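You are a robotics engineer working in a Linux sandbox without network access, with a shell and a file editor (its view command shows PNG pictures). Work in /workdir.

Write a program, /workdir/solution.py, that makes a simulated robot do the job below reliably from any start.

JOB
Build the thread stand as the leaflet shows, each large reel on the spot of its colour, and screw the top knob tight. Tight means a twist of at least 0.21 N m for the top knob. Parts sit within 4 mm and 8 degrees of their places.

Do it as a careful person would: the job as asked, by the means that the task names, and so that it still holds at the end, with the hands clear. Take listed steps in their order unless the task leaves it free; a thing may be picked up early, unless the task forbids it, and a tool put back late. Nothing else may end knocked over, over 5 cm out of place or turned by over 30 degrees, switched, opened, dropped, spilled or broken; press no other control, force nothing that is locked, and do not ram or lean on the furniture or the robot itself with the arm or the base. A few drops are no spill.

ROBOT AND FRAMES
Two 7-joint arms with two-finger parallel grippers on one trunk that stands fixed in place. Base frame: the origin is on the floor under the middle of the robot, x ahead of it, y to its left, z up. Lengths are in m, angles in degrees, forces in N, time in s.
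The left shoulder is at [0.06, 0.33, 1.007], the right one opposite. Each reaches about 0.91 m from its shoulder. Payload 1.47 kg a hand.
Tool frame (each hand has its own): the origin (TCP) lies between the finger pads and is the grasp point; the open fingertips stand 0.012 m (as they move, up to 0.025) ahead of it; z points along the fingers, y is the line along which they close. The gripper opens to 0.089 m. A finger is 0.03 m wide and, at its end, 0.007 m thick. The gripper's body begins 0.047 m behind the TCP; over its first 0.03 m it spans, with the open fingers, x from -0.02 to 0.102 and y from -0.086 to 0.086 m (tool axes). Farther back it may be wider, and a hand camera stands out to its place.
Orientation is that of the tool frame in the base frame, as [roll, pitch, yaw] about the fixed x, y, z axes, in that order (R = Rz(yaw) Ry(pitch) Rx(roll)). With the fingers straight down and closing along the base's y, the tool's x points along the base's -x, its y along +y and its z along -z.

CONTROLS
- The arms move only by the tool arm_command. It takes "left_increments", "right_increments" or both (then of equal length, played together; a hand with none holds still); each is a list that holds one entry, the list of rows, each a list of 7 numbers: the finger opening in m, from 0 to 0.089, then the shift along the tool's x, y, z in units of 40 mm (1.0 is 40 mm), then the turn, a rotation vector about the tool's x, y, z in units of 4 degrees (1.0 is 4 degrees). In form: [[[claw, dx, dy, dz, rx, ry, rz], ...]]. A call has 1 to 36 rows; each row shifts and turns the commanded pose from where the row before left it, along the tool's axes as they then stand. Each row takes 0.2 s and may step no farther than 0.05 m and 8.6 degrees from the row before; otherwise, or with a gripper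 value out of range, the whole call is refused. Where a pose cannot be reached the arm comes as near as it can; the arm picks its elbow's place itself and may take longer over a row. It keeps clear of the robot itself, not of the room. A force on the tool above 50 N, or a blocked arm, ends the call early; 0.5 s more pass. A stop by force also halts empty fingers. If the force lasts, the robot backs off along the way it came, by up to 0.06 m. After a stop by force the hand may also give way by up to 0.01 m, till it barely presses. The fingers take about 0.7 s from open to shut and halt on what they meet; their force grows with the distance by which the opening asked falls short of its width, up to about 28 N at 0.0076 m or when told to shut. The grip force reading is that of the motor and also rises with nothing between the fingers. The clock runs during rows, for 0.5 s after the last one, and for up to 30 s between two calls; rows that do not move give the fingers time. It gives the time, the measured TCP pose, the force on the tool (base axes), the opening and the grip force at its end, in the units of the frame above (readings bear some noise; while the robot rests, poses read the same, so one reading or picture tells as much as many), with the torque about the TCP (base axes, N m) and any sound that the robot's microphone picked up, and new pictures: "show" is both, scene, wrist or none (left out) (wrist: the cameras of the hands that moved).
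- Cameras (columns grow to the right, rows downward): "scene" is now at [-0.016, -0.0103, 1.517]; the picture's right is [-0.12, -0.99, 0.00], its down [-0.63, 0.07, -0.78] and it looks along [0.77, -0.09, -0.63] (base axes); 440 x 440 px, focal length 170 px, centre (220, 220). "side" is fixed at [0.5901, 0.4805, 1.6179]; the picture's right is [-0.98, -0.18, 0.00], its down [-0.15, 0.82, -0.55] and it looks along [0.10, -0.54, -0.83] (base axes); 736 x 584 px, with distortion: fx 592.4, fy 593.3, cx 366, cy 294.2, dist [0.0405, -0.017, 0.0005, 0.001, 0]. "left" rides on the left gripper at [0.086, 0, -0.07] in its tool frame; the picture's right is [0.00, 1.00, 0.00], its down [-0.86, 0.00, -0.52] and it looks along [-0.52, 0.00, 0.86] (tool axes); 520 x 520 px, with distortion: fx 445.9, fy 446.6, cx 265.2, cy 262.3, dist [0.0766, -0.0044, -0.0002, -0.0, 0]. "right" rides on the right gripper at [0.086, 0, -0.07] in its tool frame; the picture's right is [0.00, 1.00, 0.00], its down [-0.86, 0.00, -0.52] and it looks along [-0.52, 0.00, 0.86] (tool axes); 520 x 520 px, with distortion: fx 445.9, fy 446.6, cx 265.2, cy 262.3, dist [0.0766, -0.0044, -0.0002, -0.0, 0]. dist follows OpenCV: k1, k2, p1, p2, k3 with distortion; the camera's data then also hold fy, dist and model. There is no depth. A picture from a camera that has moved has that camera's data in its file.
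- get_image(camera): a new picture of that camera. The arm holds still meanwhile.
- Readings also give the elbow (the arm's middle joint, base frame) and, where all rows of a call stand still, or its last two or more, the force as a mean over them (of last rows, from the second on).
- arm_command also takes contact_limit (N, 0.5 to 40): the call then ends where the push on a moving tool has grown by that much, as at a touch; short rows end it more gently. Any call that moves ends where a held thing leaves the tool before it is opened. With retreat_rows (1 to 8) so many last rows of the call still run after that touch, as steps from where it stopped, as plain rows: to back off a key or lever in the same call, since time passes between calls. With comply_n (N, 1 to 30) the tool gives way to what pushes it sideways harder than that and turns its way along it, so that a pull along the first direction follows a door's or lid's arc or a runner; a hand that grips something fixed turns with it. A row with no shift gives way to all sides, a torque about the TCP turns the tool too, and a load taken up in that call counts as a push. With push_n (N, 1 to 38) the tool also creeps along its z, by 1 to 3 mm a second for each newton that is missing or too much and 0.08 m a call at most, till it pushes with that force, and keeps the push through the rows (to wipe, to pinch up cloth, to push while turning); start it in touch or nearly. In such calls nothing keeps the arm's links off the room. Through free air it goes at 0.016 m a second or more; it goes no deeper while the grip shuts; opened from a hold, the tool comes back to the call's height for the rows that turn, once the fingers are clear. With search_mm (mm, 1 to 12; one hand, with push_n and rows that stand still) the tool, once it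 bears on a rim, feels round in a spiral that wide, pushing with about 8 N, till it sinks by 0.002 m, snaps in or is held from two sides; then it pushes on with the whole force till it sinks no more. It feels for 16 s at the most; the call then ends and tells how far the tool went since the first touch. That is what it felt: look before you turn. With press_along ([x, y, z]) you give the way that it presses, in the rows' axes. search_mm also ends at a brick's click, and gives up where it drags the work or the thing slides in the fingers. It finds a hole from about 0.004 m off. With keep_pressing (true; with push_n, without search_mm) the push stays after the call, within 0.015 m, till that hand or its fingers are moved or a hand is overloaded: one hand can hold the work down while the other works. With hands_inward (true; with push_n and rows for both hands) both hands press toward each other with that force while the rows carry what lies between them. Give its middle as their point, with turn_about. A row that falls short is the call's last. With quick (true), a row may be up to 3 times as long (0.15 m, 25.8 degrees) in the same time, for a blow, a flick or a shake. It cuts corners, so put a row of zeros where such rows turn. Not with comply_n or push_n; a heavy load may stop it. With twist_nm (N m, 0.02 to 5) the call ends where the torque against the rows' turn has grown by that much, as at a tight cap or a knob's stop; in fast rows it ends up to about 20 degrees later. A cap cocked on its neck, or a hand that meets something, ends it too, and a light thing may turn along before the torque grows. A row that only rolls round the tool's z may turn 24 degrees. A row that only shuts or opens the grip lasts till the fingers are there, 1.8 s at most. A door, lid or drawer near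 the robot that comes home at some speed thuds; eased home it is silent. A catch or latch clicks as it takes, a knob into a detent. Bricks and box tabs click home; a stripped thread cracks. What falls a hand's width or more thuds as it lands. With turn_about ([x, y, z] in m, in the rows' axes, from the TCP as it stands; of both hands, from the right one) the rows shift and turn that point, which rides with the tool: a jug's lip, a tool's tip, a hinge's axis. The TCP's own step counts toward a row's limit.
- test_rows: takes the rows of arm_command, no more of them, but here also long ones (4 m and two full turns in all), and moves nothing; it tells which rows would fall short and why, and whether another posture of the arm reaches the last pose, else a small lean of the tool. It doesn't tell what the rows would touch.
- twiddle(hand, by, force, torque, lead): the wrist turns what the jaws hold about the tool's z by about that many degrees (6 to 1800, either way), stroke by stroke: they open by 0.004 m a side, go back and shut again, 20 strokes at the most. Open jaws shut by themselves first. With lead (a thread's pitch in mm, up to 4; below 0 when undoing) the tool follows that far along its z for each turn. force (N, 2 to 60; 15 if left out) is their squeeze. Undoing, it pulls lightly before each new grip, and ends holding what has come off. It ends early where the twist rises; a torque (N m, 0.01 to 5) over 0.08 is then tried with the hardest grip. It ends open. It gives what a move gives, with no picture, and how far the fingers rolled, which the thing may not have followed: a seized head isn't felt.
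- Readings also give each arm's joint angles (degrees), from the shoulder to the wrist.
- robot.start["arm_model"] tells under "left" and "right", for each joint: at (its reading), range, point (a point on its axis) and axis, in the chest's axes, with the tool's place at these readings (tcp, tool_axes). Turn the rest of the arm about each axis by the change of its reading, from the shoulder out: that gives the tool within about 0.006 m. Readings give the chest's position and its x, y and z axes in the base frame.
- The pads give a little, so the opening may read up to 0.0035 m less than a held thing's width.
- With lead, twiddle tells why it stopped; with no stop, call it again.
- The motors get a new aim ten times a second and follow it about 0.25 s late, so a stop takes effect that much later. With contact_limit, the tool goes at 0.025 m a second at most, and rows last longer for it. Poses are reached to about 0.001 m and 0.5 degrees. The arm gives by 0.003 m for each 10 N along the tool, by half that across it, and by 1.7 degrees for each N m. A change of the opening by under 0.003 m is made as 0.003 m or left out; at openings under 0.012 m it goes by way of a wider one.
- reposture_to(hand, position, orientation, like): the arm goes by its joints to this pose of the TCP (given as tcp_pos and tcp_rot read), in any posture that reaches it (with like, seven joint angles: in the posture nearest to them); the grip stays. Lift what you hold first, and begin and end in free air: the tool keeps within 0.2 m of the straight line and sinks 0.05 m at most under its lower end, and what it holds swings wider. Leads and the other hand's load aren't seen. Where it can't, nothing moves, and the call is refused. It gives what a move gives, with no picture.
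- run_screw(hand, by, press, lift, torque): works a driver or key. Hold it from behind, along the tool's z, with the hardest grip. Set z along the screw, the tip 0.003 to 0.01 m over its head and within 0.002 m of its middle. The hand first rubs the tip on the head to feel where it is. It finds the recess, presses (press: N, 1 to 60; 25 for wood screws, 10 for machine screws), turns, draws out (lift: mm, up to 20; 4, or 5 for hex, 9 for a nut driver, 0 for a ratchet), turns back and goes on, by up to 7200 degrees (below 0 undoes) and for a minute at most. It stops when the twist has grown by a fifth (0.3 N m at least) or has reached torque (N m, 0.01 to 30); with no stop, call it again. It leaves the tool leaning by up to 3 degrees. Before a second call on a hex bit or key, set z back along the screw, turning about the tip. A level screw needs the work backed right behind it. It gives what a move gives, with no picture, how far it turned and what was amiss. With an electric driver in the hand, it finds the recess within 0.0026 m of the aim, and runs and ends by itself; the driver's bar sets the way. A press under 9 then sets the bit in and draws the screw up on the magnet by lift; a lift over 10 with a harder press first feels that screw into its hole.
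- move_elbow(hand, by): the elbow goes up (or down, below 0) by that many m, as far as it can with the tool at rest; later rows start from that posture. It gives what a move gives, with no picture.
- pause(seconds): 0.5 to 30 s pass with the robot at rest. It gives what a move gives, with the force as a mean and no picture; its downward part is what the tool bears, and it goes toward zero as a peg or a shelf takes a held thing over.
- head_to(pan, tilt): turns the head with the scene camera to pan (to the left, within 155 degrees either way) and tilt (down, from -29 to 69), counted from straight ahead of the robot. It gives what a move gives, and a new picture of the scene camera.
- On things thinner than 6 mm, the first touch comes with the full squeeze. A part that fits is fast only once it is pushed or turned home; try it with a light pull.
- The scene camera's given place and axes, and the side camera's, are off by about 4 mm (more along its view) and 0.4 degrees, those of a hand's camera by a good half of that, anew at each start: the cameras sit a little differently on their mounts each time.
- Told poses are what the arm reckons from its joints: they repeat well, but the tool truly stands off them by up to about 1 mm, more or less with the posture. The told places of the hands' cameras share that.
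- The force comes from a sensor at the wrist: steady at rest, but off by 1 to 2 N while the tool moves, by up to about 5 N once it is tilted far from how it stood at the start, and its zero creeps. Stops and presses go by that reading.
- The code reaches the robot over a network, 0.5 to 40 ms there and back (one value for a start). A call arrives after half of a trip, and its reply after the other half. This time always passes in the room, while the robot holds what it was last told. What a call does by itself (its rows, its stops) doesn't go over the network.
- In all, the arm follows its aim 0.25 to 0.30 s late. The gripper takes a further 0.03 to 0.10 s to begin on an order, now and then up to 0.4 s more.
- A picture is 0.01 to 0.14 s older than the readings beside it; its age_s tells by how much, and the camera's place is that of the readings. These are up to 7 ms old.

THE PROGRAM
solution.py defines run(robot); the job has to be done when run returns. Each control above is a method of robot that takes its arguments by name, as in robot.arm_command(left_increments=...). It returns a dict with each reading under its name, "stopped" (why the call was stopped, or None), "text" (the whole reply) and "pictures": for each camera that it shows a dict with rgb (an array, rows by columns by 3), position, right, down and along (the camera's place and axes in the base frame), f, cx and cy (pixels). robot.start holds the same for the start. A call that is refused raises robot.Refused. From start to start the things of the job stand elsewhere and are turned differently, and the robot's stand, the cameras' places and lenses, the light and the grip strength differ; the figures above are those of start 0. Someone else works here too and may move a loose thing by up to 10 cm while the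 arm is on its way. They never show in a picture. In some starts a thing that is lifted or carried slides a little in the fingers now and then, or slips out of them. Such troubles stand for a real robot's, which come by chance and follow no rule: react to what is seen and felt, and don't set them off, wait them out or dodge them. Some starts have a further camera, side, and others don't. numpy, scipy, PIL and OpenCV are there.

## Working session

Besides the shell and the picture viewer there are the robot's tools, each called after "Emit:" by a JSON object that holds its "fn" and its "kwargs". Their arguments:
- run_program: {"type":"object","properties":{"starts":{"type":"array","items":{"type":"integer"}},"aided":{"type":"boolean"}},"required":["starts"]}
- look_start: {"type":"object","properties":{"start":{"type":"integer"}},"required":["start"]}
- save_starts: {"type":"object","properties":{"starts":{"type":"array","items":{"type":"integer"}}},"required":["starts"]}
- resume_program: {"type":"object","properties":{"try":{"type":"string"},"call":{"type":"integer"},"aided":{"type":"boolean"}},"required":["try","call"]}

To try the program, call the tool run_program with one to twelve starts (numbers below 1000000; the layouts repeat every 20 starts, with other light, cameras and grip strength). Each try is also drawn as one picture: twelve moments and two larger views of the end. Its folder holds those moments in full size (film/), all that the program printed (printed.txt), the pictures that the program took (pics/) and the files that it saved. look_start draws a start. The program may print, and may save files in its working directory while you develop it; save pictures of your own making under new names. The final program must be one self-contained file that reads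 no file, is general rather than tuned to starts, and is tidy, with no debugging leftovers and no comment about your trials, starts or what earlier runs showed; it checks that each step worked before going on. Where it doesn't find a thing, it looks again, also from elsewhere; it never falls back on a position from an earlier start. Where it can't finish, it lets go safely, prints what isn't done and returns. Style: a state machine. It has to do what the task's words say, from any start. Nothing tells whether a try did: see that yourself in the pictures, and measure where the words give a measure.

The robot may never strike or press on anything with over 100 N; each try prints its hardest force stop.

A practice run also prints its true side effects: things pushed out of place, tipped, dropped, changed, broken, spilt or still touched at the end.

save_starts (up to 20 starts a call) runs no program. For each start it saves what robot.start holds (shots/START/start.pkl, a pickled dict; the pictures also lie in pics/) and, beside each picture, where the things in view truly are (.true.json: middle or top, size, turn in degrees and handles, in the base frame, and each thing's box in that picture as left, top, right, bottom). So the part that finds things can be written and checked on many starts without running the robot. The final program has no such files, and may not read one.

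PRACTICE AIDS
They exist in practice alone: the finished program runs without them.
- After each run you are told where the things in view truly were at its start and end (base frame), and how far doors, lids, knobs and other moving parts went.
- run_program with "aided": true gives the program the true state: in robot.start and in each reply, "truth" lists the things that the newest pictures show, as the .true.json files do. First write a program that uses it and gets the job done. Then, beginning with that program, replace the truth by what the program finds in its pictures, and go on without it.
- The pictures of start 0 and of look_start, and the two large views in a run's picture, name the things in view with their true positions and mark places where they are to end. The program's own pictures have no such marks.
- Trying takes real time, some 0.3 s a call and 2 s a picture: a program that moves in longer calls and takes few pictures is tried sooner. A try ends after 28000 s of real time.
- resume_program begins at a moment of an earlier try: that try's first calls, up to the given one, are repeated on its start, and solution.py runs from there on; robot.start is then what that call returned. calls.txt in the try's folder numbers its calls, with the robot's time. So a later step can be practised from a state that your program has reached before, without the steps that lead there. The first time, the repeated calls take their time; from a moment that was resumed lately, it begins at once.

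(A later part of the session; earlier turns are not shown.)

Emit:
{"fn": "run_program", "kwargs": {"starts": [28,29,30,31,32,33,34,35,36,37,38,39]}}

```text
start 28: the program ran to its end; ended at 758 s after 465 calls; force stops 0; side effects: pincushion on the floor; picture: runs/010_start28/film.png
truly, at the start (base frame, m): red cotton reel middle [0.625, 0.205, 0.774], turned -90.0 degrees; yellow cotton reel middle [0.71, 0.13, 0.774], turned -90.0 degrees; green cotton reel middle [0.625, 0.13, 0.774], turned -90.0 degrees; blue cotton reel middle [0.71, 0.28, 0.774], turned -90.0 degrees; black cotton reel middle [0.71, 0.205, 0.774], turned -90.0 degrees; turned column middle [0.765, -0.37, 0.786], turned -90.0 degrees; upper tier middle [0.73, -0.255, 0.772], turned -90.0 degrees; small cream reel middle [0.605, -0.205, 0.766], turned -90.0 degrees; small cream reel middle [0.605, -0.265, 0.766], turned -90.0 degrees; small cream reel middle [0.605, -0.325, 0.766], turned -90.0 degrees; small cream reel middle [0.605, -0.385, 0.766], turned -90.0 degrees; red pincushion middle [0.685, -0.385, 0.767], turned -90.0 degrees; top knob middle [0.625, 0.28, 0.76], turned -90.0 degrees
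truly, at the end (base frame, m): red cotton reel middle [0.596, -0.069, 0.798], turned -105.0 degrees; yellow cotton reel middle [0.649, -0.14, 0.798], turned -98.0 degrees; green cotton reel middle [0.733, -0.114, 0.798], turned -90.0 degrees; blue cotton reel middle [0.734, -0.025, 0.798], turned -135.0 degrees; black cotton reel middle [0.649, 0.004, 0.798], turned -98.0 degrees; turned column middle [0.672, -0.07, 0.81], turned -60.0 degrees; upper tier middle [0.672, -0.069, 0.871], turned -90.0 degrees; small cream reel middle [0.719, -0.069, 0.881], turned -111.0 degrees; small cream reel middle [0.672, -0.117, 0.881], turned -14.0 degrees; small cream reel middle [0.673, -0.021, 0.881], turned -69.0 degrees; small cream reel middle [0.624, -0.068, 0.881], turned -65.0 degrees; red pincushion middle [-0.002, -0.651, 0.018], turned 103.0 degrees; top knob middle [0.624, 0.28, 0.76], turned -90.0 degrees
The yellow reel is in place.
The green reel is in place.
DROP black(645.5,100.8,793.0;t35.0 y-6)
Setback: the black slipped out of the left hand
The black reel is in place.
The red reel is in place.
The blue reel is in place.
The column is in place.
The upper tier is in place.
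DROP small(697.2,-94.8,913.2;t0.7 y-0)
Setback: the small slipped out of the right hand
The small reel 1 is in place.
The small reel 4 is in place.
The small reel 2 is in place.
The small reel 3 is in place.
DROP cushion(674.3,-103.8,955.1;t0.3 y40)
Setback: the cushion slipped out of the right hand
Not found: cushion
Not done: pincushion, top knob, tightening the knob
END t758 calls 465

start 29: the program ran to its end; ended at 575 s after 371 calls; force stops 0; side effects: none; picture: runs/010_start29/film.png
truly, at the start (base frame, m): red cotton reel middle [0.625, 0.205, 0.774], turned -90.0 degrees; yellow cotton reel middle [0.71, 0.13, 0.774], turned -90.0 degrees; green cotton reel middle [0.625, 0.13, 0.774], turned -90.0 degrees; blue cotton reel middle [0.71, 0.28, 0.774], turned -90.0 degrees; black cotton reel middle [0.71, 0.205, 0.774], turned -90.0 degrees; turned column middle [0.765, -0.37, 0.786], turned -90.0 degrees; upper tier middle [0.73, -0.255, 0.772], turned -90.0 degrees; small cream reel middle [0.605, -0.205, 0.766], turned -90.0 degrees; small cream reel middle [0.605, -0.265, 0.766], turned -90.0 degrees; small cream reel middle [0.605, -0.325, 0.766], turned -90.0 degrees; small cream reel middle [0.605, -0.385, 0.766], turned -90.0 degrees; red pincushion middle [0.685, -0.385, 0.767], turned -90.0 degrees; top knob middle [0.625, 0.28, 0.76], turned -90.0 degrees
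truly, at the end (base frame, m): red cotton reel middle [0.597, -0.065, 0.798], turned -101.0 degrees; yellow cotton reel middle [0.649, -0.138, 0.798], turned -97.0 degrees; green cotton reel middle [0.733, -0.111, 0.798], turned -90.0 degrees; blue cotton reel middle [0.734, -0.023, 0.798], turned -150.0 degrees; black cotton reel middle [0.649, 0.007, 0.798], turned -98.0 degrees; turned column middle [0.673, -0.067, 0.81], turned -60.0 degrees; upper tier middle [0.673, -0.066, 0.871], turned -90.0 degrees; small cream reel middle [0.71, -0.081, 0.881], turned -101.0 degrees; small cream reel middle [0.673, -0.113, 0.881], turned -30.0 degrees; small cream reel middle [0.672, -0.019, 0.881], turned -91.0 degrees; small cream reel middle [0.627, -0.065, 0.881], turned -75.0 degrees; red pincushion middle [0.684, -0.385, 0.767], turned -90.0 degrees; top knob middle [0.624, 0.28, 0.76], turned -90.0 degrees
The yellow reel is in place.
The green reel is in place.
The black reel is in place.
DROP red(601.2,-16.2,843.4;t0.2 y-12)
Setback: the red slipped out of the right hand
The red reel is in place.
The blue reel is in place.
The column is in place.
The upper tier is in place.
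DROP small(708.3,-80.7,912.7;t0.2 y0)
Setback: the small slipped out of the right hand
The small reel 4 is in place.
The small reel 2 is in place.
The small reel 3 is in place.
No way to go on was found.
Not done: small reel 1, pincushion, top knob, tightening the knob
END t575 calls 371

start 30: the program ran to its end; ended at 560 s after 342 calls; force stops 0; side effects: none; picture: runs/010_start30/film.png
truly, at the start (base frame, m): red cotton reel middle [0.625, 0.205, 0.774], turned -90.0 degrees; yellow cotton reel middle [0.71, 0.13, 0.774], turned -90.0 degrees; green cotton reel middle [0.625, 0.13, 0.774], turned -90.0 degrees; blue cotton reel middle [0.71, 0.28, 0.774], turned -90.0 degrees; black cotton reel middle [0.71, 0.205, 0.774], turned -90.0 degrees; turned column middle [0.765, -0.37, 0.786], turned -90.0 degrees; upper tier middle [0.73, -0.255, 0.772], turned -90.0 degrees; small cream reel middle [0.605, -0.205, 0.766], turned -90.0 degrees; small cream reel middle [0.605, -0.265, 0.766], turned -90.0 degrees; small cream reel middle [0.605, -0.325, 0.766], turned -90.0 degrees; small cream reel middle [0.605, -0.385, 0.766], turned -90.0 degrees; red pincushion middle [0.685, -0.385, 0.767], turned -90.0 degrees; top knob middle [0.625, 0.28, 0.76], turned -90.0 degrees
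truly, at the end (base frame, m): red cotton reel middle [0.59, -0.063, 0.798], turned -104.0 degrees; yellow cotton reel middle [0.642, -0.134, 0.798], turned -98.0 degrees; green cotton reel middle [0.728, -0.107, 0.798], turned -53.0 degrees; blue cotton reel middle [0.727, -0.019, 0.798], turned -151.0 degrees; black cotton reel middle [0.644, 0.01, 0.798], turned -104.0 degrees; turned column middle [0.726, -0.247, 0.824], turned -76.0 degrees; upper tier middle [0.729, -0.255, 0.772], turned -90.0 degrees; small cream reel middle [0.604, -0.205, 0.766], turned -90.0 degrees; small cream reel middle [0.604, -0.265, 0.766], turned -90.0 degrees; small cream reel middle [0.604, -0.325, 0.766], turned -90.0 degrees; small cream reel middle [0.604, -0.385, 0.766], turned -90.0 degrees; red pincushion middle [0.684, -0.385, 0.767], turned -90.0 degrees; top knob middle [0.624, 0.28, 0.76], turned -90.0 degrees
DROP green(685.2,-11.2,865.8;t0.5 y9)
Setback: the green slipped out of the right hand
The green reel is in place.
The yellow reel is in place.
The red reel is in place.
The black reel is in place.
The blue reel is in place.
DROP column(726.0,-248.7,816.4;t0.6 y12)
Setback: the column slipped out of the right hand
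Not found: column
Not done: column, upper tier, small reel 1, small reel 2, small reel 3, small reel 4, pincushion, top knob, tightening the knob
END t560 calls 342

start 31: the program ran to its end; ended at 226 s after 221 calls; force stops 0; side effects: none; picture: runs/010_start31/film.png
truly, at the start (base frame, m): red cotton reel middle [0.625, 0.205, 0.774], turned -90.0 degrees; yellow cotton reel middle [0.71, 0.13, 0.774], turned -90.0 degrees; green cotton reel middle [0.625, 0.13, 0.774], turned -90.0 degrees; blue cotton reel middle [0.71, 0.28, 0.774], turned -90.0 degrees; black cotton reel middle [0.71, 0.205, 0.774], turned -90.0 degrees; turned column middle [0.765, -0.37, 0.786], turned -90.0 degrees; upper tier middle [0.73, -0.255, 0.772], turned -90.0 degrees; small cream reel middle [0.605, -0.205, 0.766], turned -90.0 degrees; small cream reel middle [0.605, -0.265, 0.766], turned -90.0 degrees; small cream reel middle [0.605, -0.325, 0.766], turned -90.0 degrees; small cream reel middle [0.605, -0.385, 0.766], turned -90.0 degrees; red pincushion middle [0.685, -0.385, 0.767], turned -90.0 degrees; top knob middle [0.625, 0.28, 0.76], turned -90.0 degrees; blue felt board middle [0.74, -0.05, 0.744], turned -90.0 degrees
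truly, at the end (base frame, m): red cotton reel middle [0.591, -0.068, 0.798], turned -104.0 degrees; yellow cotton reel middle [0.643, -0.14, 0.798], turned -99.0 degrees; green cotton reel middle [0.729, -0.112, 0.798], turned -75.0 degrees; blue cotton reel middle [0.727, 0.08, 0.774], turned -133.0 degrees; black cotton reel middle [0.644, 0.004, 0.798], turned -103.0 degrees; turned column middle [0.764, -0.37, 0.786], turned -90.0 degrees; upper tier middle [0.729, -0.255, 0.772], turned -90.0 degrees; small cream reel middle [0.604, -0.205, 0.766], turned -90.0 degrees; small cream reel middle [0.604, -0.265, 0.766], turned -90.0 degrees; small cream reel middle [0.604, -0.325, 0.766], turned -90.0 degrees; small cream reel middle [0.604, -0.385, 0.766], turned -90.0 degrees; red pincushion middle [0.684, -0.385, 0.767], turned -90.0 degrees; top knob middle [0.624, 0.28, 0.76], turned -90.0 degrees; blue felt board middle [0.739, -0.05, 0.744], turned -90.0 degrees; thread stand base middle [0.667, -0.068, 0.842], turned -90.0 degrees; thread stand leaflet middle [1.062, -0.042, 0.873], turned -82.0 degrees
The green reel is in place.
The yellow reel is in place.
The red reel is in place.
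The black reel is in place.
DROP blue(724.0,82.1,792.7;t32.1 y-43)
Setback: the left arm cannot go that way
Setback: the left hand did not arrive
Setback: the left hand cannot rise
Setback: the left hand cannot rise
Setback: the left hand cannot rise
Setback: the left hand cannot rise
Setback: the left hand cannot rise
Setback: the left hand cannot rise
Setback: the left hand cannot rise
Setback: the left hand cannot rise
Setback: the left hand cannot rise
Setback: the left hand cannot rise
Setback: the left hand cannot rise
Setback: the left hand cannot rise
Setback: the left hand cannot rise
Setback: the left hand cannot rise
Setback: the left hand cannot rise
Setback: the left hand cannot rise
Setback: the left hand cannot rise
Setback: the left hand cannot rise
The left arm stays where it is: the left hand cannot rise
Not done: blue reel, column, upper tier, small reel 1, small reel 2, small reel 3, small reel 4, pincushion, top knob, tightening the knob
END t223 calls 221

start 32: the program ran to its end; ended at 618 s after 392 calls; force stops 0; side effects: none; picture: runs/010_start32/film.png
truly, at the start (base frame, m): red cotton reel middle [0.625, 0.205, 0.774], turned -90.0 degrees; yellow cotton reel middle [0.71, 0.13, 0.774], turned -90.0 degrees; green cotton reel middle [0.625, 0.13, 0.774], turned -90.0 degrees; blue cotton reel middle [0.71, 0.28, 0.774], turned -90.0 degrees; black cotton reel middle [0.71, 0.205, 0.774], turned -90.0 degrees; turned column middle [0.765, -0.37, 0.786], turned -90.0 degrees; upper tier middle [0.73, -0.255, 0.772], turned -90.0 degrees; small cream reel middle [0.605, -0.205, 0.766], turned -90.0 degrees; small cream reel middle [0.605, -0.265, 0.766], turned -90.0 degrees; small cream reel middle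 [0.605, -0.325, 0.766], turned -90.0 degrees; small cream reel middle [0.605, -0.385, 0.766], turned -90.0 degrees; red pincushion middle [0.685, -0.385, 0.767], turned -90.0 degrees; top knob middle [0.625, 0.28, 0.76], turned -90.0 degrees; blue felt board middle [0.74, -0.05, 0.744], turned -90.0 degrees
truly, at the end (base frame, m): red cotton reel middle [0.598, -0.07, 0.798], turned -105.0 degrees; yellow cotton reel middle [0.651, -0.141, 0.798], turned -97.0 degrees; green cotton reel middle [0.736, -0.114, 0.798], turned -90.0 degrees; blue cotton reel middle [0.735, -0.025, 0.798], turned -135.0 degrees; black cotton reel middle [0.65, 0.002, 0.798], turned -98.0 degrees; turned column middle [0.674, -0.069, 0.81], turned -60.0 degrees; upper tier middle [0.674, -0.069, 0.871], turned -90.0 degrees; small cream reel middle [0.709, -0.083, 0.881], turned -93.0 degrees; small cream reel middle [0.674, -0.116, 0.881], turned -30.0 degrees; small cream reel middle [0.673, -0.022, 0.881], turned -15.0 degrees; small cream reel middle [0.627, -0.069, 0.881], turned -75.0 degrees; red pincushion middle [0.684, -0.385, 0.767], turned -90.0 degrees; top knob middle [0.624, 0.28, 0.76], turned -90.0 degrees
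The yellow reel is in place.
The green reel is in place.
DROP black(650.3,117.9,794.3;t34.9 y-4)
Setback: the black slipped out of the left hand
The black reel is in place.
The red reel is in place.
The blue reel is in place.
The column is in place.
The upper tier is in place.
DROP small(709.2,-82.6,914.8;t0.2 y0)
Setback: the small slipped out of the right hand
The small reel 4 is in place.
The small reel 2 is in place.
The small reel 3 is in place.
No way to go on was found.
Not done: small reel 1, pincushion, top knob, tightening the knob
END t618 calls 392

start 33: the program ran to its end; ended at 790 s after 491 calls; force stops 0; side effects: none; picture: runs/010_start33/film.png
truly, at the start (base frame, m): red cotton reel middle [0.625, 0.205, 0.774], turned -90.0 degrees; yellow cotton reel middle [0.71, 0.13, 0.774], turned -90.0 degrees; green cotton reel middle [0.625, 0.13, 0.774], turned -90.0 degrees; blue cotton reel middle [0.71, 0.28, 0.774], turned -90.0 degrees; black cotton reel middle [0.71, 0.205, 0.774], turned -90.0 degrees; turned column middle [0.765, -0.37, 0.786], turned -90.0 degrees; upper tier middle [0.73, -0.255, 0.772], turned -90.0 degrees; small cream reel middle [0.605, -0.205, 0.766], turned -90.0 degrees; small cream reel middle [0.605, -0.265, 0.766], turned -90.0 degrees; small cream reel middle [0.605, -0.325, 0.766], turned -90.0 degrees; small cream reel middle [0.605, -0.385, 0.766], turned -90.0 degrees; red pincushion middle [0.685, -0.385, 0.767], turned -90.0 degrees; top knob middle [0.625, 0.28, 0.76], turned -90.0 degrees
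truly, at the end (base frame, m): red cotton reel middle [0.599, -0.078, 0.798], turned -104.0 degrees; yellow cotton reel middle [0.652, -0.15, 0.798], turned -97.0 degrees; green cotton reel middle [0.737, -0.121, 0.798], turned -90.0 degrees; blue cotton reel middle [0.736, -0.033, 0.798], turned -146.0 degrees; black cotton reel middle [0.65, -0.005, 0.798], turned -101.0 degrees; turned column middle [0.674, -0.078, 0.81], turned -60.0 degrees; upper tier middle [0.675, -0.078, 0.871], turned -90.0 degrees; small cream reel middle [0.722, -0.077, 0.881], turned -53.0 degrees; small cream reel middle [0.675, -0.124, 0.881], turned -16.0 degrees; small cream reel middle [0.675, -0.03, 0.881], turned -90.0 degrees; small cream reel middle [0.628, -0.077, 0.881], turned -75.0 degrees; red pincushion middle [0.676, -0.079, 0.904], turned -45.0 degrees; top knob middle [0.084, 0.141, 0.06], turned -12.0 degrees
The yellow reel is in place.
The green reel is in place.
The black reel is in place.
The red reel is in place.
DROP blue(746.3,19.8,795.9;t0.4 y-37)
Setback: the blue slipped out of the left hand
The blue reel is in place.
The column is in place.
The upper tier is in place.
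DROP small(690.0,-136.2,914.9;t0.1 y-10)
Setback: the small slipped out of the right hand
The small reel 1 is in place.
The small reel 4 is in place.
The small reel 2 is in place.
The small reel 3 is in place.
The pincushion is in place.
DROP knob(626.6,27.6,957.8;t0.3 y-27)
Setback: the knob slipped out of the right hand
Setback: the right hand did not arrive
Not found: knob
Not done: top knob, tightening the knob
END t790 calls 491

start 34: the program ran to its end; ended at 860 s after 539 calls; force stops 0; side effects: thread knob on the floor; picture: runs/010_start34/film.png
truly, at the start (base frame, m): red cotton reel middle [0.625, 0.205, 0.774], turned -90.0 degrees; yellow cotton reel middle [0.71, 0.13, 0.774], turned -90.0 degrees; green cotton reel middle [0.625, 0.13, 0.774], turned -90.0 degrees; blue cotton reel middle [0.71, 0.28, 0.774], turned -90.0 degrees; black cotton reel middle [0.71, 0.205, 0.774], turned -90.0 degrees; turned column middle [0.765, -0.37, 0.786], turned -90.0 degrees; upper tier middle [0.73, -0.255, 0.772], turned -90.0 degrees; small cream reel middle [0.605, -0.205, 0.766], turned -90.0 degrees; small cream reel middle [0.605, -0.265, 0.766], turned -90.0 degrees; small cream reel middle [0.605, -0.325, 0.766], turned -90.0 degrees; small cream reel middle [0.605, -0.385, 0.766], turned -90.0 degrees; red pincushion middle [0.685, -0.385, 0.767], turned -90.0 degrees; top knob middle [0.625, 0.28, 0.76], turned -90.0 degrees; blue felt board middle [0.74, -0.05, 0.744], turned -90.0 degrees
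truly, at the end (base frame, m): red cotton reel middle [0.595, -0.068, 0.798], turned -105.0 degrees; yellow cotton reel middle [0.648, -0.14, 0.798], turned -173.0 degrees; green cotton reel middle [0.733, -0.114, 0.798], turned -90.0 degrees; blue cotton reel middle [0.733, -0.024, 0.798], turned -135.0 degrees; black cotton reel middle [0.648, 0.005, 0.798], turned -101.0 degrees; turned column middle [0.672, -0.067, 0.81], turned -59.0 degrees; upper tier middle [0.672, -0.068, 0.871], turned -90.0 degrees; small cream reel middle [0.719, -0.068, 0.881], turned 37.0 degrees; small cream reel middle [0.672, -0.114, 0.881], turned -16.0 degrees; small cream reel middle [0.673, -0.02, 0.881], turned -16.0 degrees; small cream reel middle [0.626, -0.067, 0.881], turned -75.0 degrees; red pincushion middle [0.671, -0.067, 0.904], turned -46.0 degrees; top knob middle [0.646, -0.005, 0.014], turned 41.0 degrees
DROP yellow(600.3,12.5,831.3;t0.1 y-8)
Setback: the yellow slipped out of the right hand
The yellow reel is in place.
The green reel is in place.
The black reel is in place.
The red reel is in place.
The blue reel is in place.
The column is in place.
The upper tier is in place.
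DROP small(696.5,-96.5,913.6;t0.2 y0)
Setback: the small slipped out of the right hand
The small reel 1 is in place.
The small reel 4 is in place.
The small reel 2 is in place.
The small reel 3 is in place.
The pincushion is in place.
DROP knob(633.0,6.3,955.8;t0.1 y-45)
Setback: the knob slipped out of the right hand
Not found: knob
Not done: top knob, tightening the knob
END t860 calls 539

start 35: the program ran to its end; ended at 872 s after 510 calls; force stops 0; side effects: none; picture: runs/010_start35/film.png
truly, at the start (base frame, m): red cotton reel middle [0.625, 0.205, 0.774], turned -90.0 degrees; yellow cotton reel middle [0.71, 0.13, 0.774], turned -90.0 degrees; green cotton reel middle [0.625, 0.13, 0.774], turned -90.0 degrees; blue cotton reel middle [0.71, 0.28, 0.774], turned -90.0 degrees; black cotton reel middle [0.71, 0.205, 0.774], turned -90.0 degrees; turned column middle [0.765, -0.37, 0.786], turned -90.0 degrees; upper tier middle [0.73, -0.255, 0.772], turned -90.0 degrees; small cream reel middle [0.605, -0.205, 0.766], turned -90.0 degrees; small cream reel middle [0.605, -0.265, 0.766], turned -90.0 degrees; small cream reel middle [0.605, -0.325, 0.766], turned -90.0 degrees; small cream reel middle [0.605, -0.385, 0.766], turned -90.0 degrees; red pincushion middle [0.685, -0.385, 0.767], turned -90.0 degrees; top knob middle [0.625, 0.28, 0.76], turned -90.0 degrees
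truly, at the end (base frame, m): red cotton reel middle [0.595, -0.074, 0.798], turned -105.0 degrees; yellow cotton reel middle [0.649, -0.146, 0.798], turned -98.0 degrees; green cotton reel middle [0.733, -0.118, 0.798], turned 37.0 degrees; blue cotton reel middle [0.733, -0.03, 0.798], turned -135.0 degrees; black cotton reel middle [0.649, -0.002, 0.798], turned -98.0 degrees; turned column middle [0.672, -0.073, 0.81], turned -60.0 degrees; upper tier middle [0.672, -0.074, 0.871], turned -90.0 degrees; small cream reel middle [0.673, -0.121, 0.881], turned -129.0 degrees; small cream reel middle [0.718, -0.075, 0.881], turned -75.0 degrees; small cream reel middle [0.671, -0.027, 0.881], turned -75.0 degrees; small cream reel middle [0.625, -0.074, 0.881], turned -75.0 degrees; red pincushion middle [0.671, -0.074, 0.904], turned -70.0 degrees; top knob middle [0.671, -0.074, 0.933], turned -147.0 degrees
The yellow reel is in place.
DROP green(689.7,-19.6,876.6;t0.1 y0)
Setback: the green slipped out of the right hand
The green reel is in place.
The black reel is in place.
The red reel is in place.
The blue reel is in place.
The column is in place.
The upper tier is in place.
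DROP small(695.1,-100.3,914.7;t0.3 y0)
Setback: the small slipped out of the right hand
The small reel 1 is in place.
The small reel 4 is in place.
The small reel 2 is in place.
The small reel 3 is in place.
DROP cushion(662.0,-253.2,790.7;t34.8 y20)
Setback: the cushion slipped out of the right hand
The pincushion is in place.
The top knob is tight.
The stand is built; its knob takes 0.33 N m.
END t872 calls 510

start 36: the program ran to its end; ended at 1201 s after 760 calls; force stops 0; side effects: none; picture: runs/010_start36/film.png
truly, at the start (base frame, m): red cotton reel middle [0.625, 0.205, 0.774], turned -90.0 degrees; yellow cotton reel middle [0.71, 0.13, 0.774], turned -90.0 degrees; green cotton reel middle [0.625, 0.13, 0.774], turned -90.0 degrees; blue cotton reel middle [0.71, 0.28, 0.774], turned -90.0 degrees; black cotton reel middle [0.71, 0.205, 0.774], turned -90.0 degrees; turned column middle [0.765, -0.37, 0.786], turned -90.0 degrees; upper tier middle [0.73, -0.255, 0.772], turned -90.0 degrees; small cream reel middle [0.605, -0.205, 0.766], turned -90.0 degrees; small cream reel middle [0.605, -0.265, 0.766], turned -90.0 degrees; small cream reel middle [0.605, -0.325, 0.766], turned -90.0 degrees; small cream reel middle [0.605, -0.385, 0.766], turned -90.0 degrees; red pincushion middle [0.685, -0.385, 0.767], turned -90.0 degrees; top knob middle [0.625, 0.28, 0.76], turned -90.0 degrees; blue felt board middle [0.74, -0.05, 0.744], turned -90.0 degrees
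truly, at the end (base frame, m): red cotton reel middle [0.595, -0.071, 0.798], turned -110.0 degrees; yellow cotton reel middle [0.648, -0.143, 0.798], turned -98.0 degrees; green cotton reel middle [0.732, -0.116, 0.798], turned -115.0 degrees; blue cotton reel middle [0.732, -0.027, 0.798], turned -135.0 degrees; black cotton reel middle [0.647, 0.001, 0.798], turned -100.0 degrees; turned column middle [0.67, -0.07, 0.81], turned 113.0 degrees; upper tier middle [0.718, -0.209, 0.786], turned -85.0 degrees; small cream reel middle [0.791, -0.179, 0.766], turned 1.0 degrees; small cream reel middle [0.604, -0.265, 0.766], turned -90.0 degrees; small cream reel middle [0.604, -0.325, 0.766], turned -90.0 degrees; small cream reel middle [0.604, -0.385, 0.766], turned -90.0 degrees; red pincushion middle [0.684, -0.385, 0.767], turned -90.0 degrees; top knob middle [0.624, 0.28, 0.76], turned -90.0 degrees
The yellow reel is in place.
DROP green(717.4,-81.0,897.8;t0.1 y0)
Setback: the green slipped out of the right hand
The green reel is in place.
The black reel is in place.
The red reel is in place.
The blue reel is in place.
DROP column(701.3,-171.2,955.1;t0.1 y20)
Setback: the column slipped out of the right hand
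The column is in place.
DROP tier(714.0,-203.9,844.2;t0.3 y0)
Setback: the tier slipped out of the right hand
Setback: the fingers met something above the tier
Setback: the fingers met something above the tier
Setback: the fingers met something above the tier
Setback: the fingers met something above the tier
Not done: upper tier, small reel 1, small reel 2, small reel 3, small reel 4, pincushion, top knob, tightening the knob
END t1201 calls 760

start 37: the program ran to its end; ended at 970 s after 564 calls; force stops 0; side effects: none; picture: runs/010_start37/film.png
truly, at the start (base frame, m): red cotton reel middle [0.625, 0.205, 0.774], turned -90.0 degrees; yellow cotton reel middle [0.71, 0.13, 0.774], turned -90.0 degrees; green cotton reel middle [0.625, 0.13, 0.774], turned -90.0 degrees; blue cotton reel middle [0.71, 0.28, 0.774], turned -90.0 degrees; black cotton reel middle [0.71, 0.205, 0.774], turned -90.0 degrees; turned column middle [0.765, -0.37, 0.786], turned -90.0 degrees; upper tier middle [0.73, -0.255, 0.772], turned -90.0 degrees; small cream reel middle [0.605, -0.205, 0.766], turned -90.0 degrees; small cream reel middle [0.605, -0.265, 0.766], turned -90.0 degrees; small cream reel middle [0.605, -0.325, 0.766], turned -90.0 degrees; small cream reel middle [0.605, -0.385, 0.766], turned -90.0 degrees; red pincushion middle [0.685, -0.385, 0.767], turned -90.0 degrees; top knob middle [0.625, 0.28, 0.76], turned -90.0 degrees
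truly, at the end (base frame, m): red cotton reel middle [0.592, -0.066, 0.798], turned -104.0 degrees; yellow cotton reel middle [0.645, -0.139, 0.798], turned -100.0 degrees; green cotton reel middle [0.73, -0.112, 0.798], turned -75.0 degrees; blue cotton reel middle [0.73, -0.023, 0.798], turned -172.0 degrees; black cotton reel middle [0.644, 0.005, 0.798], turned -99.0 degrees; turned column middle [0.669, -0.066, 0.81], turned -60.0 degrees; upper tier middle [0.669, -0.067, 0.871], turned -90.0 degrees; small cream reel middle [0.715, -0.067, 0.881], turned -129.0 degrees; small cream reel middle [0.669, -0.115, 0.881], turned -11.0 degrees; small cream reel middle [0.67, -0.02, 0.881], turned -12.0 degrees; small cream reel middle [0.623, -0.067, 0.881], turned -75.0 degrees; red pincushion middle [0.669, -0.066, 0.904], turned -47.0 degrees; top knob middle [0.668, -0.067, 0.933], turned 33.0 degrees
The yellow reel is in place.
The green reel is in place.
The red reel is in place.
The black reel is in place.
DROP blue(728.3,116.3,792.7;t33.9 y-37)
Setback: the left arm cannot go that way
Setback: the left hand did not arrive
The blue reel is in place.
The column is in place.
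The upper tier is in place.
DROP small(699.2,-131.1,914.8;t0.2 y0)
Setback: the small slipped out of the right hand
The small reel 1 is in place.
The small reel 4 is in place.
The small reel 2 is in place.
The small reel 3 is in place.
The pincushion is in place.
DROP knob(650.3,-38.6,958.2;t0.1 y-18)
Setback: the knob slipped out of the right hand
The top knob is tight.
The stand is built; its knob takes 0.29 N m.
END t970 calls 564

start 38: the program ran to its end; ended at 511 s after 313 calls; force stops 0; side effects: none; picture: runs/010_start38/film.png
truly, at the start (base frame, m): red cotton reel middle [0.625, 0.205, 0.774], turned -90.0 degrees; yellow cotton reel middle [0.71, 0.13, 0.774], turned -90.0 degrees; green cotton reel middle [0.625, 0.13, 0.774], turned -90.0 degrees; blue cotton reel middle [0.71, 0.28, 0.774], turned -90.0 degrees; black cotton reel middle [0.71, 0.205, 0.774], turned -90.0 degrees; turned column middle [0.765, -0.37, 0.786], turned -90.0 degrees; upper tier middle [0.73, -0.255, 0.772], turned -90.0 degrees; small cream reel middle [0.605, -0.205, 0.766], turned -90.0 degrees; small cream reel middle [0.605, -0.265, 0.766], turned -90.0 degrees; small cream reel middle [0.605, -0.325, 0.766], turned -90.0 degrees; small cream reel middle [0.605, -0.385, 0.766], turned -90.0 degrees; red pincushion middle [0.685, -0.385, 0.767], turned -90.0 degrees; top knob middle [0.625, 0.28, 0.76], turned -90.0 degrees
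truly, at the end (base frame, m): red cotton reel middle [0.595, -0.069, 0.798], turned -82.0 degrees; yellow cotton reel middle [0.648, -0.141, 0.798], turned -104.0 degrees; green cotton reel middle [0.733, -0.113, 0.798], turned -75.0 degrees; blue cotton reel middle [0.733, -0.025, 0.798], turned -157.0 degrees; black cotton reel middle [0.649, 0.003, 0.798], turned -101.0 degrees; turned column middle [0.672, -0.068, 0.81], turned -60.0 degrees; upper tier middle [0.672, -0.069, 0.871], turned -92.0 degrees; small cream reel middle [0.707, -0.106, 0.877], turned 59.0 degrees; small cream reel middle [0.719, -0.069, 0.881], turned -79.0 degrees; small cream reel middle [0.669, -0.117, 0.881], turned -76.0 degrees; small cream reel middle [0.672, -0.022, 0.881], turned -15.0 degrees; red pincushion middle [0.684, -0.385, 0.767], turned -90.0 degrees; top knob middle [0.624, 0.28, 0.76], turned -90.0 degrees
The yellow reel is in place.
The green reel is in place.
The black reel is in place.
The red reel is in place.
DROP blue(719.7,176.1,793.2;t35.1 y-24)
Setback: the blue slipped out of the left hand
The blue reel is in place.
The column is in place.
The upper tier is in place.
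DROP small(694.6,-98.0,913.3;t0.2 y0)
Setback: the small slipped out of the right hand
The small reel 1 is in place.
The small reel 4 is in place.
The small reel 2 is in place.
No way to go on was found.
Not done: small reel 3, pincushion, top knob, tightening the knob
END t511 calls 313

start 39: the program ran to its end; ended at 489 s after 278 calls; force stops 0; side effects: none; picture: runs/010_start39/film.png
truly, at the start (base frame, m): red cotton reel middle [0.625, 0.205, 0.774], turned -90.0 degrees; yellow cotton reel middle [0.71, 0.13, 0.774], turned -90.0 degrees; green cotton reel middle [0.625, 0.13, 0.774], turned -90.0 degrees; blue cotton reel middle [0.71, 0.28, 0.774], turned -90.0 degrees; black cotton reel middle [0.71, 0.205, 0.774], turned -90.0 degrees; turned column middle [0.765, -0.37, 0.786], turned -90.0 degrees; upper tier middle [0.73, -0.255, 0.772], turned -90.0 degrees; small cream reel middle [0.605, -0.205, 0.766], turned -90.0 degrees; small cream reel middle [0.605, -0.265, 0.766], turned -90.0 degrees; small cream reel middle [0.605, -0.325, 0.766], turned -90.0 degrees; small cream reel middle [0.605, -0.385, 0.766], turned -90.0 degrees; red pincushion middle [0.685, -0.385, 0.767], turned -90.0 degrees; top knob middle [0.625, 0.28, 0.76], turned -90.0 degrees
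truly, at the end (base frame, m): red cotton reel middle [0.599, -0.077, 0.798], turned -105.0 degrees; yellow cotton reel middle [0.653, -0.149, 0.798], turned -99.0 degrees; green cotton reel middle [0.738, -0.12, 0.798], turned -91.0 degrees; blue cotton reel middle [0.737, -0.031, 0.798], turned -136.0 degrees; black cotton reel middle [0.652, -0.005, 0.798], turned -97.0 degrees; turned column middle [0.675, -0.077, 0.81], turned -60.0 degrees; upper tier middle [0.708, -0.178, 0.818], turned -107.0 degrees; small cream reel middle [0.604, -0.205, 0.766], turned -90.0 degrees; small cream reel middle [0.604, -0.265, 0.766], turned -90.0 degrees; small cream reel middle [0.604, -0.325, 0.766], turned -90.0 degrees; small cream reel middle [0.604, -0.385, 0.766], turned -90.0 degrees; red pincushion middle [0.684, -0.385, 0.767], turned -90.0 degrees; top knob middle [0.624, 0.28, 0.76], turned -90.0 degrees
The yellow reel is in place.
The green reel is in place.
The black reel is in place.
The red reel is in place.
DROP blue(715.9,185.8,793.6;t34.9 y-15)
Setback: the blue slipped out of the left hand
The blue reel is in place.
The column is in place.
DROP tier(700.8,-156.8,956.8;t0.2 y0)
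Setback: the tier slipped out of the right hand
Not found: tier
Not done: upper tier, small reel 1, small reel 2, small reel 3, small reel 4, pincushion, top knob, tightening the knob
END t488 calls 278
```

```bash
cd /workdir
n=$(grep -n "DROP" runs/010_start31/log.txt | cut -d: -f1); sed -n "$((n-14)),$((n+30))p" runs/010_start31/log.txt | grep -v "joints allow\|  fit " | sed 's/ F([^)]*) T([^)]*)//; s/cpu[^ ]* w[0-9]* //' | cut -c1-260
```

```text
   #135 t210 arm_com l n9 {'contact_limit': 4} -> p(704.0,279.3,803.1) r(179.9,-34.9,0.1) gap46.4 J(10,34,-7,117,-8,-5,14) 
   #136 t211 arm_com l n2  -> p(703.9,279.3,803.2) r(179.9,-34.9,0.0) gap36.0 J(11,34,-7,117,-8,-5,14) 
== carry t211 left blue(709.6,279.3,748.8;t0.1 y-0) pitch35 -> blue reel blue(728.6,-25.7,771.7;t0.0 y-0)
   #138 t215 arm_com l n17  -> p(742.8,64.9,813.1) r(-179.8,-34.9,-43.5) gap36.0 J(-6,51,30,90,-18,13,-20) 
   #139 t216 arm_com l n2  -> p(742.4,64.4,842.2) r(-179.8,-34.9,-43.5) gap36.0 J(-7,48,32,91,-17,16,-19) 
   #140 t217 arm_com l n6  -> p(741.8,64.6,841.4) r(-179.7,-2.8,-43.6) gap36.0 J(17,74,21,23,-20,82,-19) 
   #141 t218 arm_com l n2  -> p(741.5,65.4,841.8) r(-179.8,-2.7,-43.1) gap36.0 J(18,71,14,26,-13,80,-19) 
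   DROP blue(724.0,82.1,792.7;t32.1 y-43)
   #142 t220 arm_com l n2  -> p(741.5,65.5,841.8) r(-179.8,-2.7,-43.1) gap56.0 J(18,71,14,26,-13,80,-19) 
   #143 test_rows: left hand would fall short: row 2 (row 2: the arm is stretched; short by 0.009 m and 0.0 degrees; no clear posture reaches the last pose from here; it does with the tool turned by [0.0, -15.0, 0.0] degrees about the base axes)
   SETBACK the left arm cannot go that way
== recover t220 left blue(724.0,82.2,792.7;t32.1 y-43) pitch35 -> blue reel blue(728.6,-25.7,771.7;t0.0 y-0)
   #144 t220 arm_com l n2  -> p(739.6,65.7,852.7) r(-179.8,-2.6,-43.1) gap56.0 J(19,72,12,23,-11,83,-20) 
   #145 t223 arm_com l n2  -> p(740.0,66.6,863.8) r(-180.0,-3.1,-43.2) gap56.0 J(19,70,9,26,-7,82,-21) 
   SETBACK the left hand did not arrive
== recover t223 
== choose t223 
== survey t223 
   #146 test_rows: left hand would fall short: row 1 (row 1: the arm is stretched; short by 0.019 m and 0.0 degrees; another posture of the arm reaches the last pose)
   #147 test_rows: left hand would fall short: row 1 (row 1: the arm is stretched; short by 0.017 m and 0.0 degrees; another posture of the arm reaches the last pose)
   #148 test_rows: left hand would fall short: row 1 (row 1: the arm is stretched; short by 0.015 m and 0.0 degrees; another posture of the arm reaches the last pose)
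   #149 test_rows: left hand would fall short: row 1 (row 1: the arm is stretched; short by 0.01 m and 0.0 degrees; another posture of the arm reaches the last pose)
   SETBACK the left hand cannot rise
== recover t223 
== choose t223 
== survey t223 
   #150 test_rows: left hand would fall short: row 1 (row 1: the arm is stretched; short by 0.019 m and 0.0 degrees; another posture of the arm reaches the last pose)
   #151 test_rows: left hand would fall short: row 1 (row 1: the arm is stretched; short by 0.017 m and 0.0 degrees; another posture of the arm reaches the last pose)
   #152 test_rows: left hand would fall short: row 1 (row 1: the arm is stretched; short by 0.015 m and 0.0 degrees; another posture of the arm reaches the last pose)
   #153 test_rows: left hand would fall short: row 1 (row 1: the arm is stretched; short by 0.01 m and 0.0 degrees; another posture of the arm reaches the last pose)
   SETBACK the left hand cannot rise
== recover t223 
== choose t223 
== survey t223 
   #154 test_rows: left hand would fall short: row 1 (row 1: the arm is stretched; short by 0.019 m and 0.0 degrees; another posture of the arm reaches the last pose)
```

```bash
cd /workdir && for s in 33 37; do echo "--- $s"; grep -B9 -A6 -m1 "SETBACK.*\(did not arrive\|cannot go\)" runs/010_start$s/log.txt | grep -v "joints allow\|  fit " | sed 's/ F([^)]*) T([^)]*)//; s/cpu[^ ]* w[0-9]* //' | cut -c1-240; done; python3 - <<'EOF'
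import cv2,numpy as np,glob
ims=[]
for s in (29,38,30,36,39,33):
    f=sorted(glob.glob('/workdir/runs/010_start%d/film/*'%s)); print(s,[x.split('/')[-1] for x in f[-3:]])
EOF
```

```text
--- 33
   SETBACK the knob slipped out of the right hand
== recover t561 right knob(625.5,27.0,991.6;t0.2 y-27) pitch0 -> top knob knob(675.8,-78.7,921.9;t0.0 y0)
   #400 t562 arm_com r n2  -> p(625.2,26.7,1023.2) r(-179.9,0.0,32.7) gap12.0 J(32,58,-1,19,1,103,-1) 
   #401 t563 arm_com r n2  -> p(625.2,26.7,1023.2) r(-179.9,0.0,32.7) gap12.0 J(32,58,-1,19,1,103,-1) 
   #402 t564 arm_com r n2  -> p(625.0,26.7,1025.0) r(-179.9,0.0,32.7) gap12.0 J(33,55,-2,24,2,101,-1) 
   SETBACK the right hand did not arrive
== recover t564 
== choose t564 
== survey t564 
   #403 t566 repostu r n0  -> p(593.1,8.0,1028.8) r(-179.8,-31.2,29.9) gap12.0 J(35,9,-2,108,-2,32,4) 
   #404 t568 arm_com r n2  -> p(593.3,8.0,1028.6) r(-179.8,-31.2,29.9) gap88.8 J(35,9,-2,108,-2,32,4) 
--- 37
   #166 t263 arm_com l n6  -> p(748.3,100.7,840.4) r(-179.7,-1.3,-36.7) gap36.0 J(14,72,18,26,-17,82,-15) 
   #167 t264 arm_com l n2  -> p(747.8,101.5,840.0) r(-179.8,-1.1,-36.7) gap36.0 J(15,72,17,25,-16,83,-15) 
   DROP blue(728.3,116.3,792.7;t33.9 y-37)
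   #168 t265 arm_com l n2  -> p(747.8,101.5,840.0) r(-179.8,-1.1,-36.7) gap55.9 J(15,72,17,25,-16,83,-15) 
   #169 test_rows: left hand would fall short: row 2 (row 2: the arm is stretched; short by 0.009 m and 0.0 degrees; no clear posture reaches the last pose from here; it does with the tool turned by [2.0, -15.0, 0.0] degrees about the base 
   SETBACK the left arm cannot go that way
== recover t265 left blue(728.3,116.3,792.7;t33.9 y-37) pitch35 -> blue reel blue(729.8,-23.1,771.9;t0.0 y-0)
   #170 t266 arm_com l n2  -> p(745.3,102.4,860.1) r(-179.8,-1.1,-36.7) gap55.9 J(15,72,17,21,-16,86,-15) 
   #171 t267 arm_com l n2  -> p(745.1,102.3,859.9) r(-179.8,-1.1,-36.7) gap55.9 J(15,72,17,23,-16,85,-15) 
   SETBACK the left hand did not arrive
29 ['09_384s.png', '10_475s.png', '11_575s.png']
38 ['09_331s.png', '10_416s.png', '11_511s.png']
30 ['09_365s.png', '10_458s.png', '11_560s.png']
36 ['09_914s.png', '10_1076s.png', '11_1201s.png']
39 ['09_318s.png', '10_397s.png', '11_489s.png']
33 ['09_598s.png', '10_707s.png', '11_790s.png']
```

```bash
cd /workdir; ls; wc -l src/*.py; cat build.sh
```

```text
__pycache__
build.sh
pics
runs
shots
solution.py
src
start0
work
  336 src/a_shapes.py
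  354 src/b_vision.py
  255 src/c_arms.py
  172 src/d_scene.py
  347 src/e_plan.py
  441 src/f_job.py
 1905 total
#!/bin/bash
# build.sh        -> final solution.py
# build.sh dev    -> solution.py with the logging wrapper (work/devwrap.py) appended
cd /workdir
cat src/*.py > solution.py
if [ -n "$1" ]; then cat work/devwrap.py >> solution.py; fi
if [ -n "$2" ]; then cat "$2" >> solution.py; fi
python3 -m py_compile solution.py && wc -l solution.py
```

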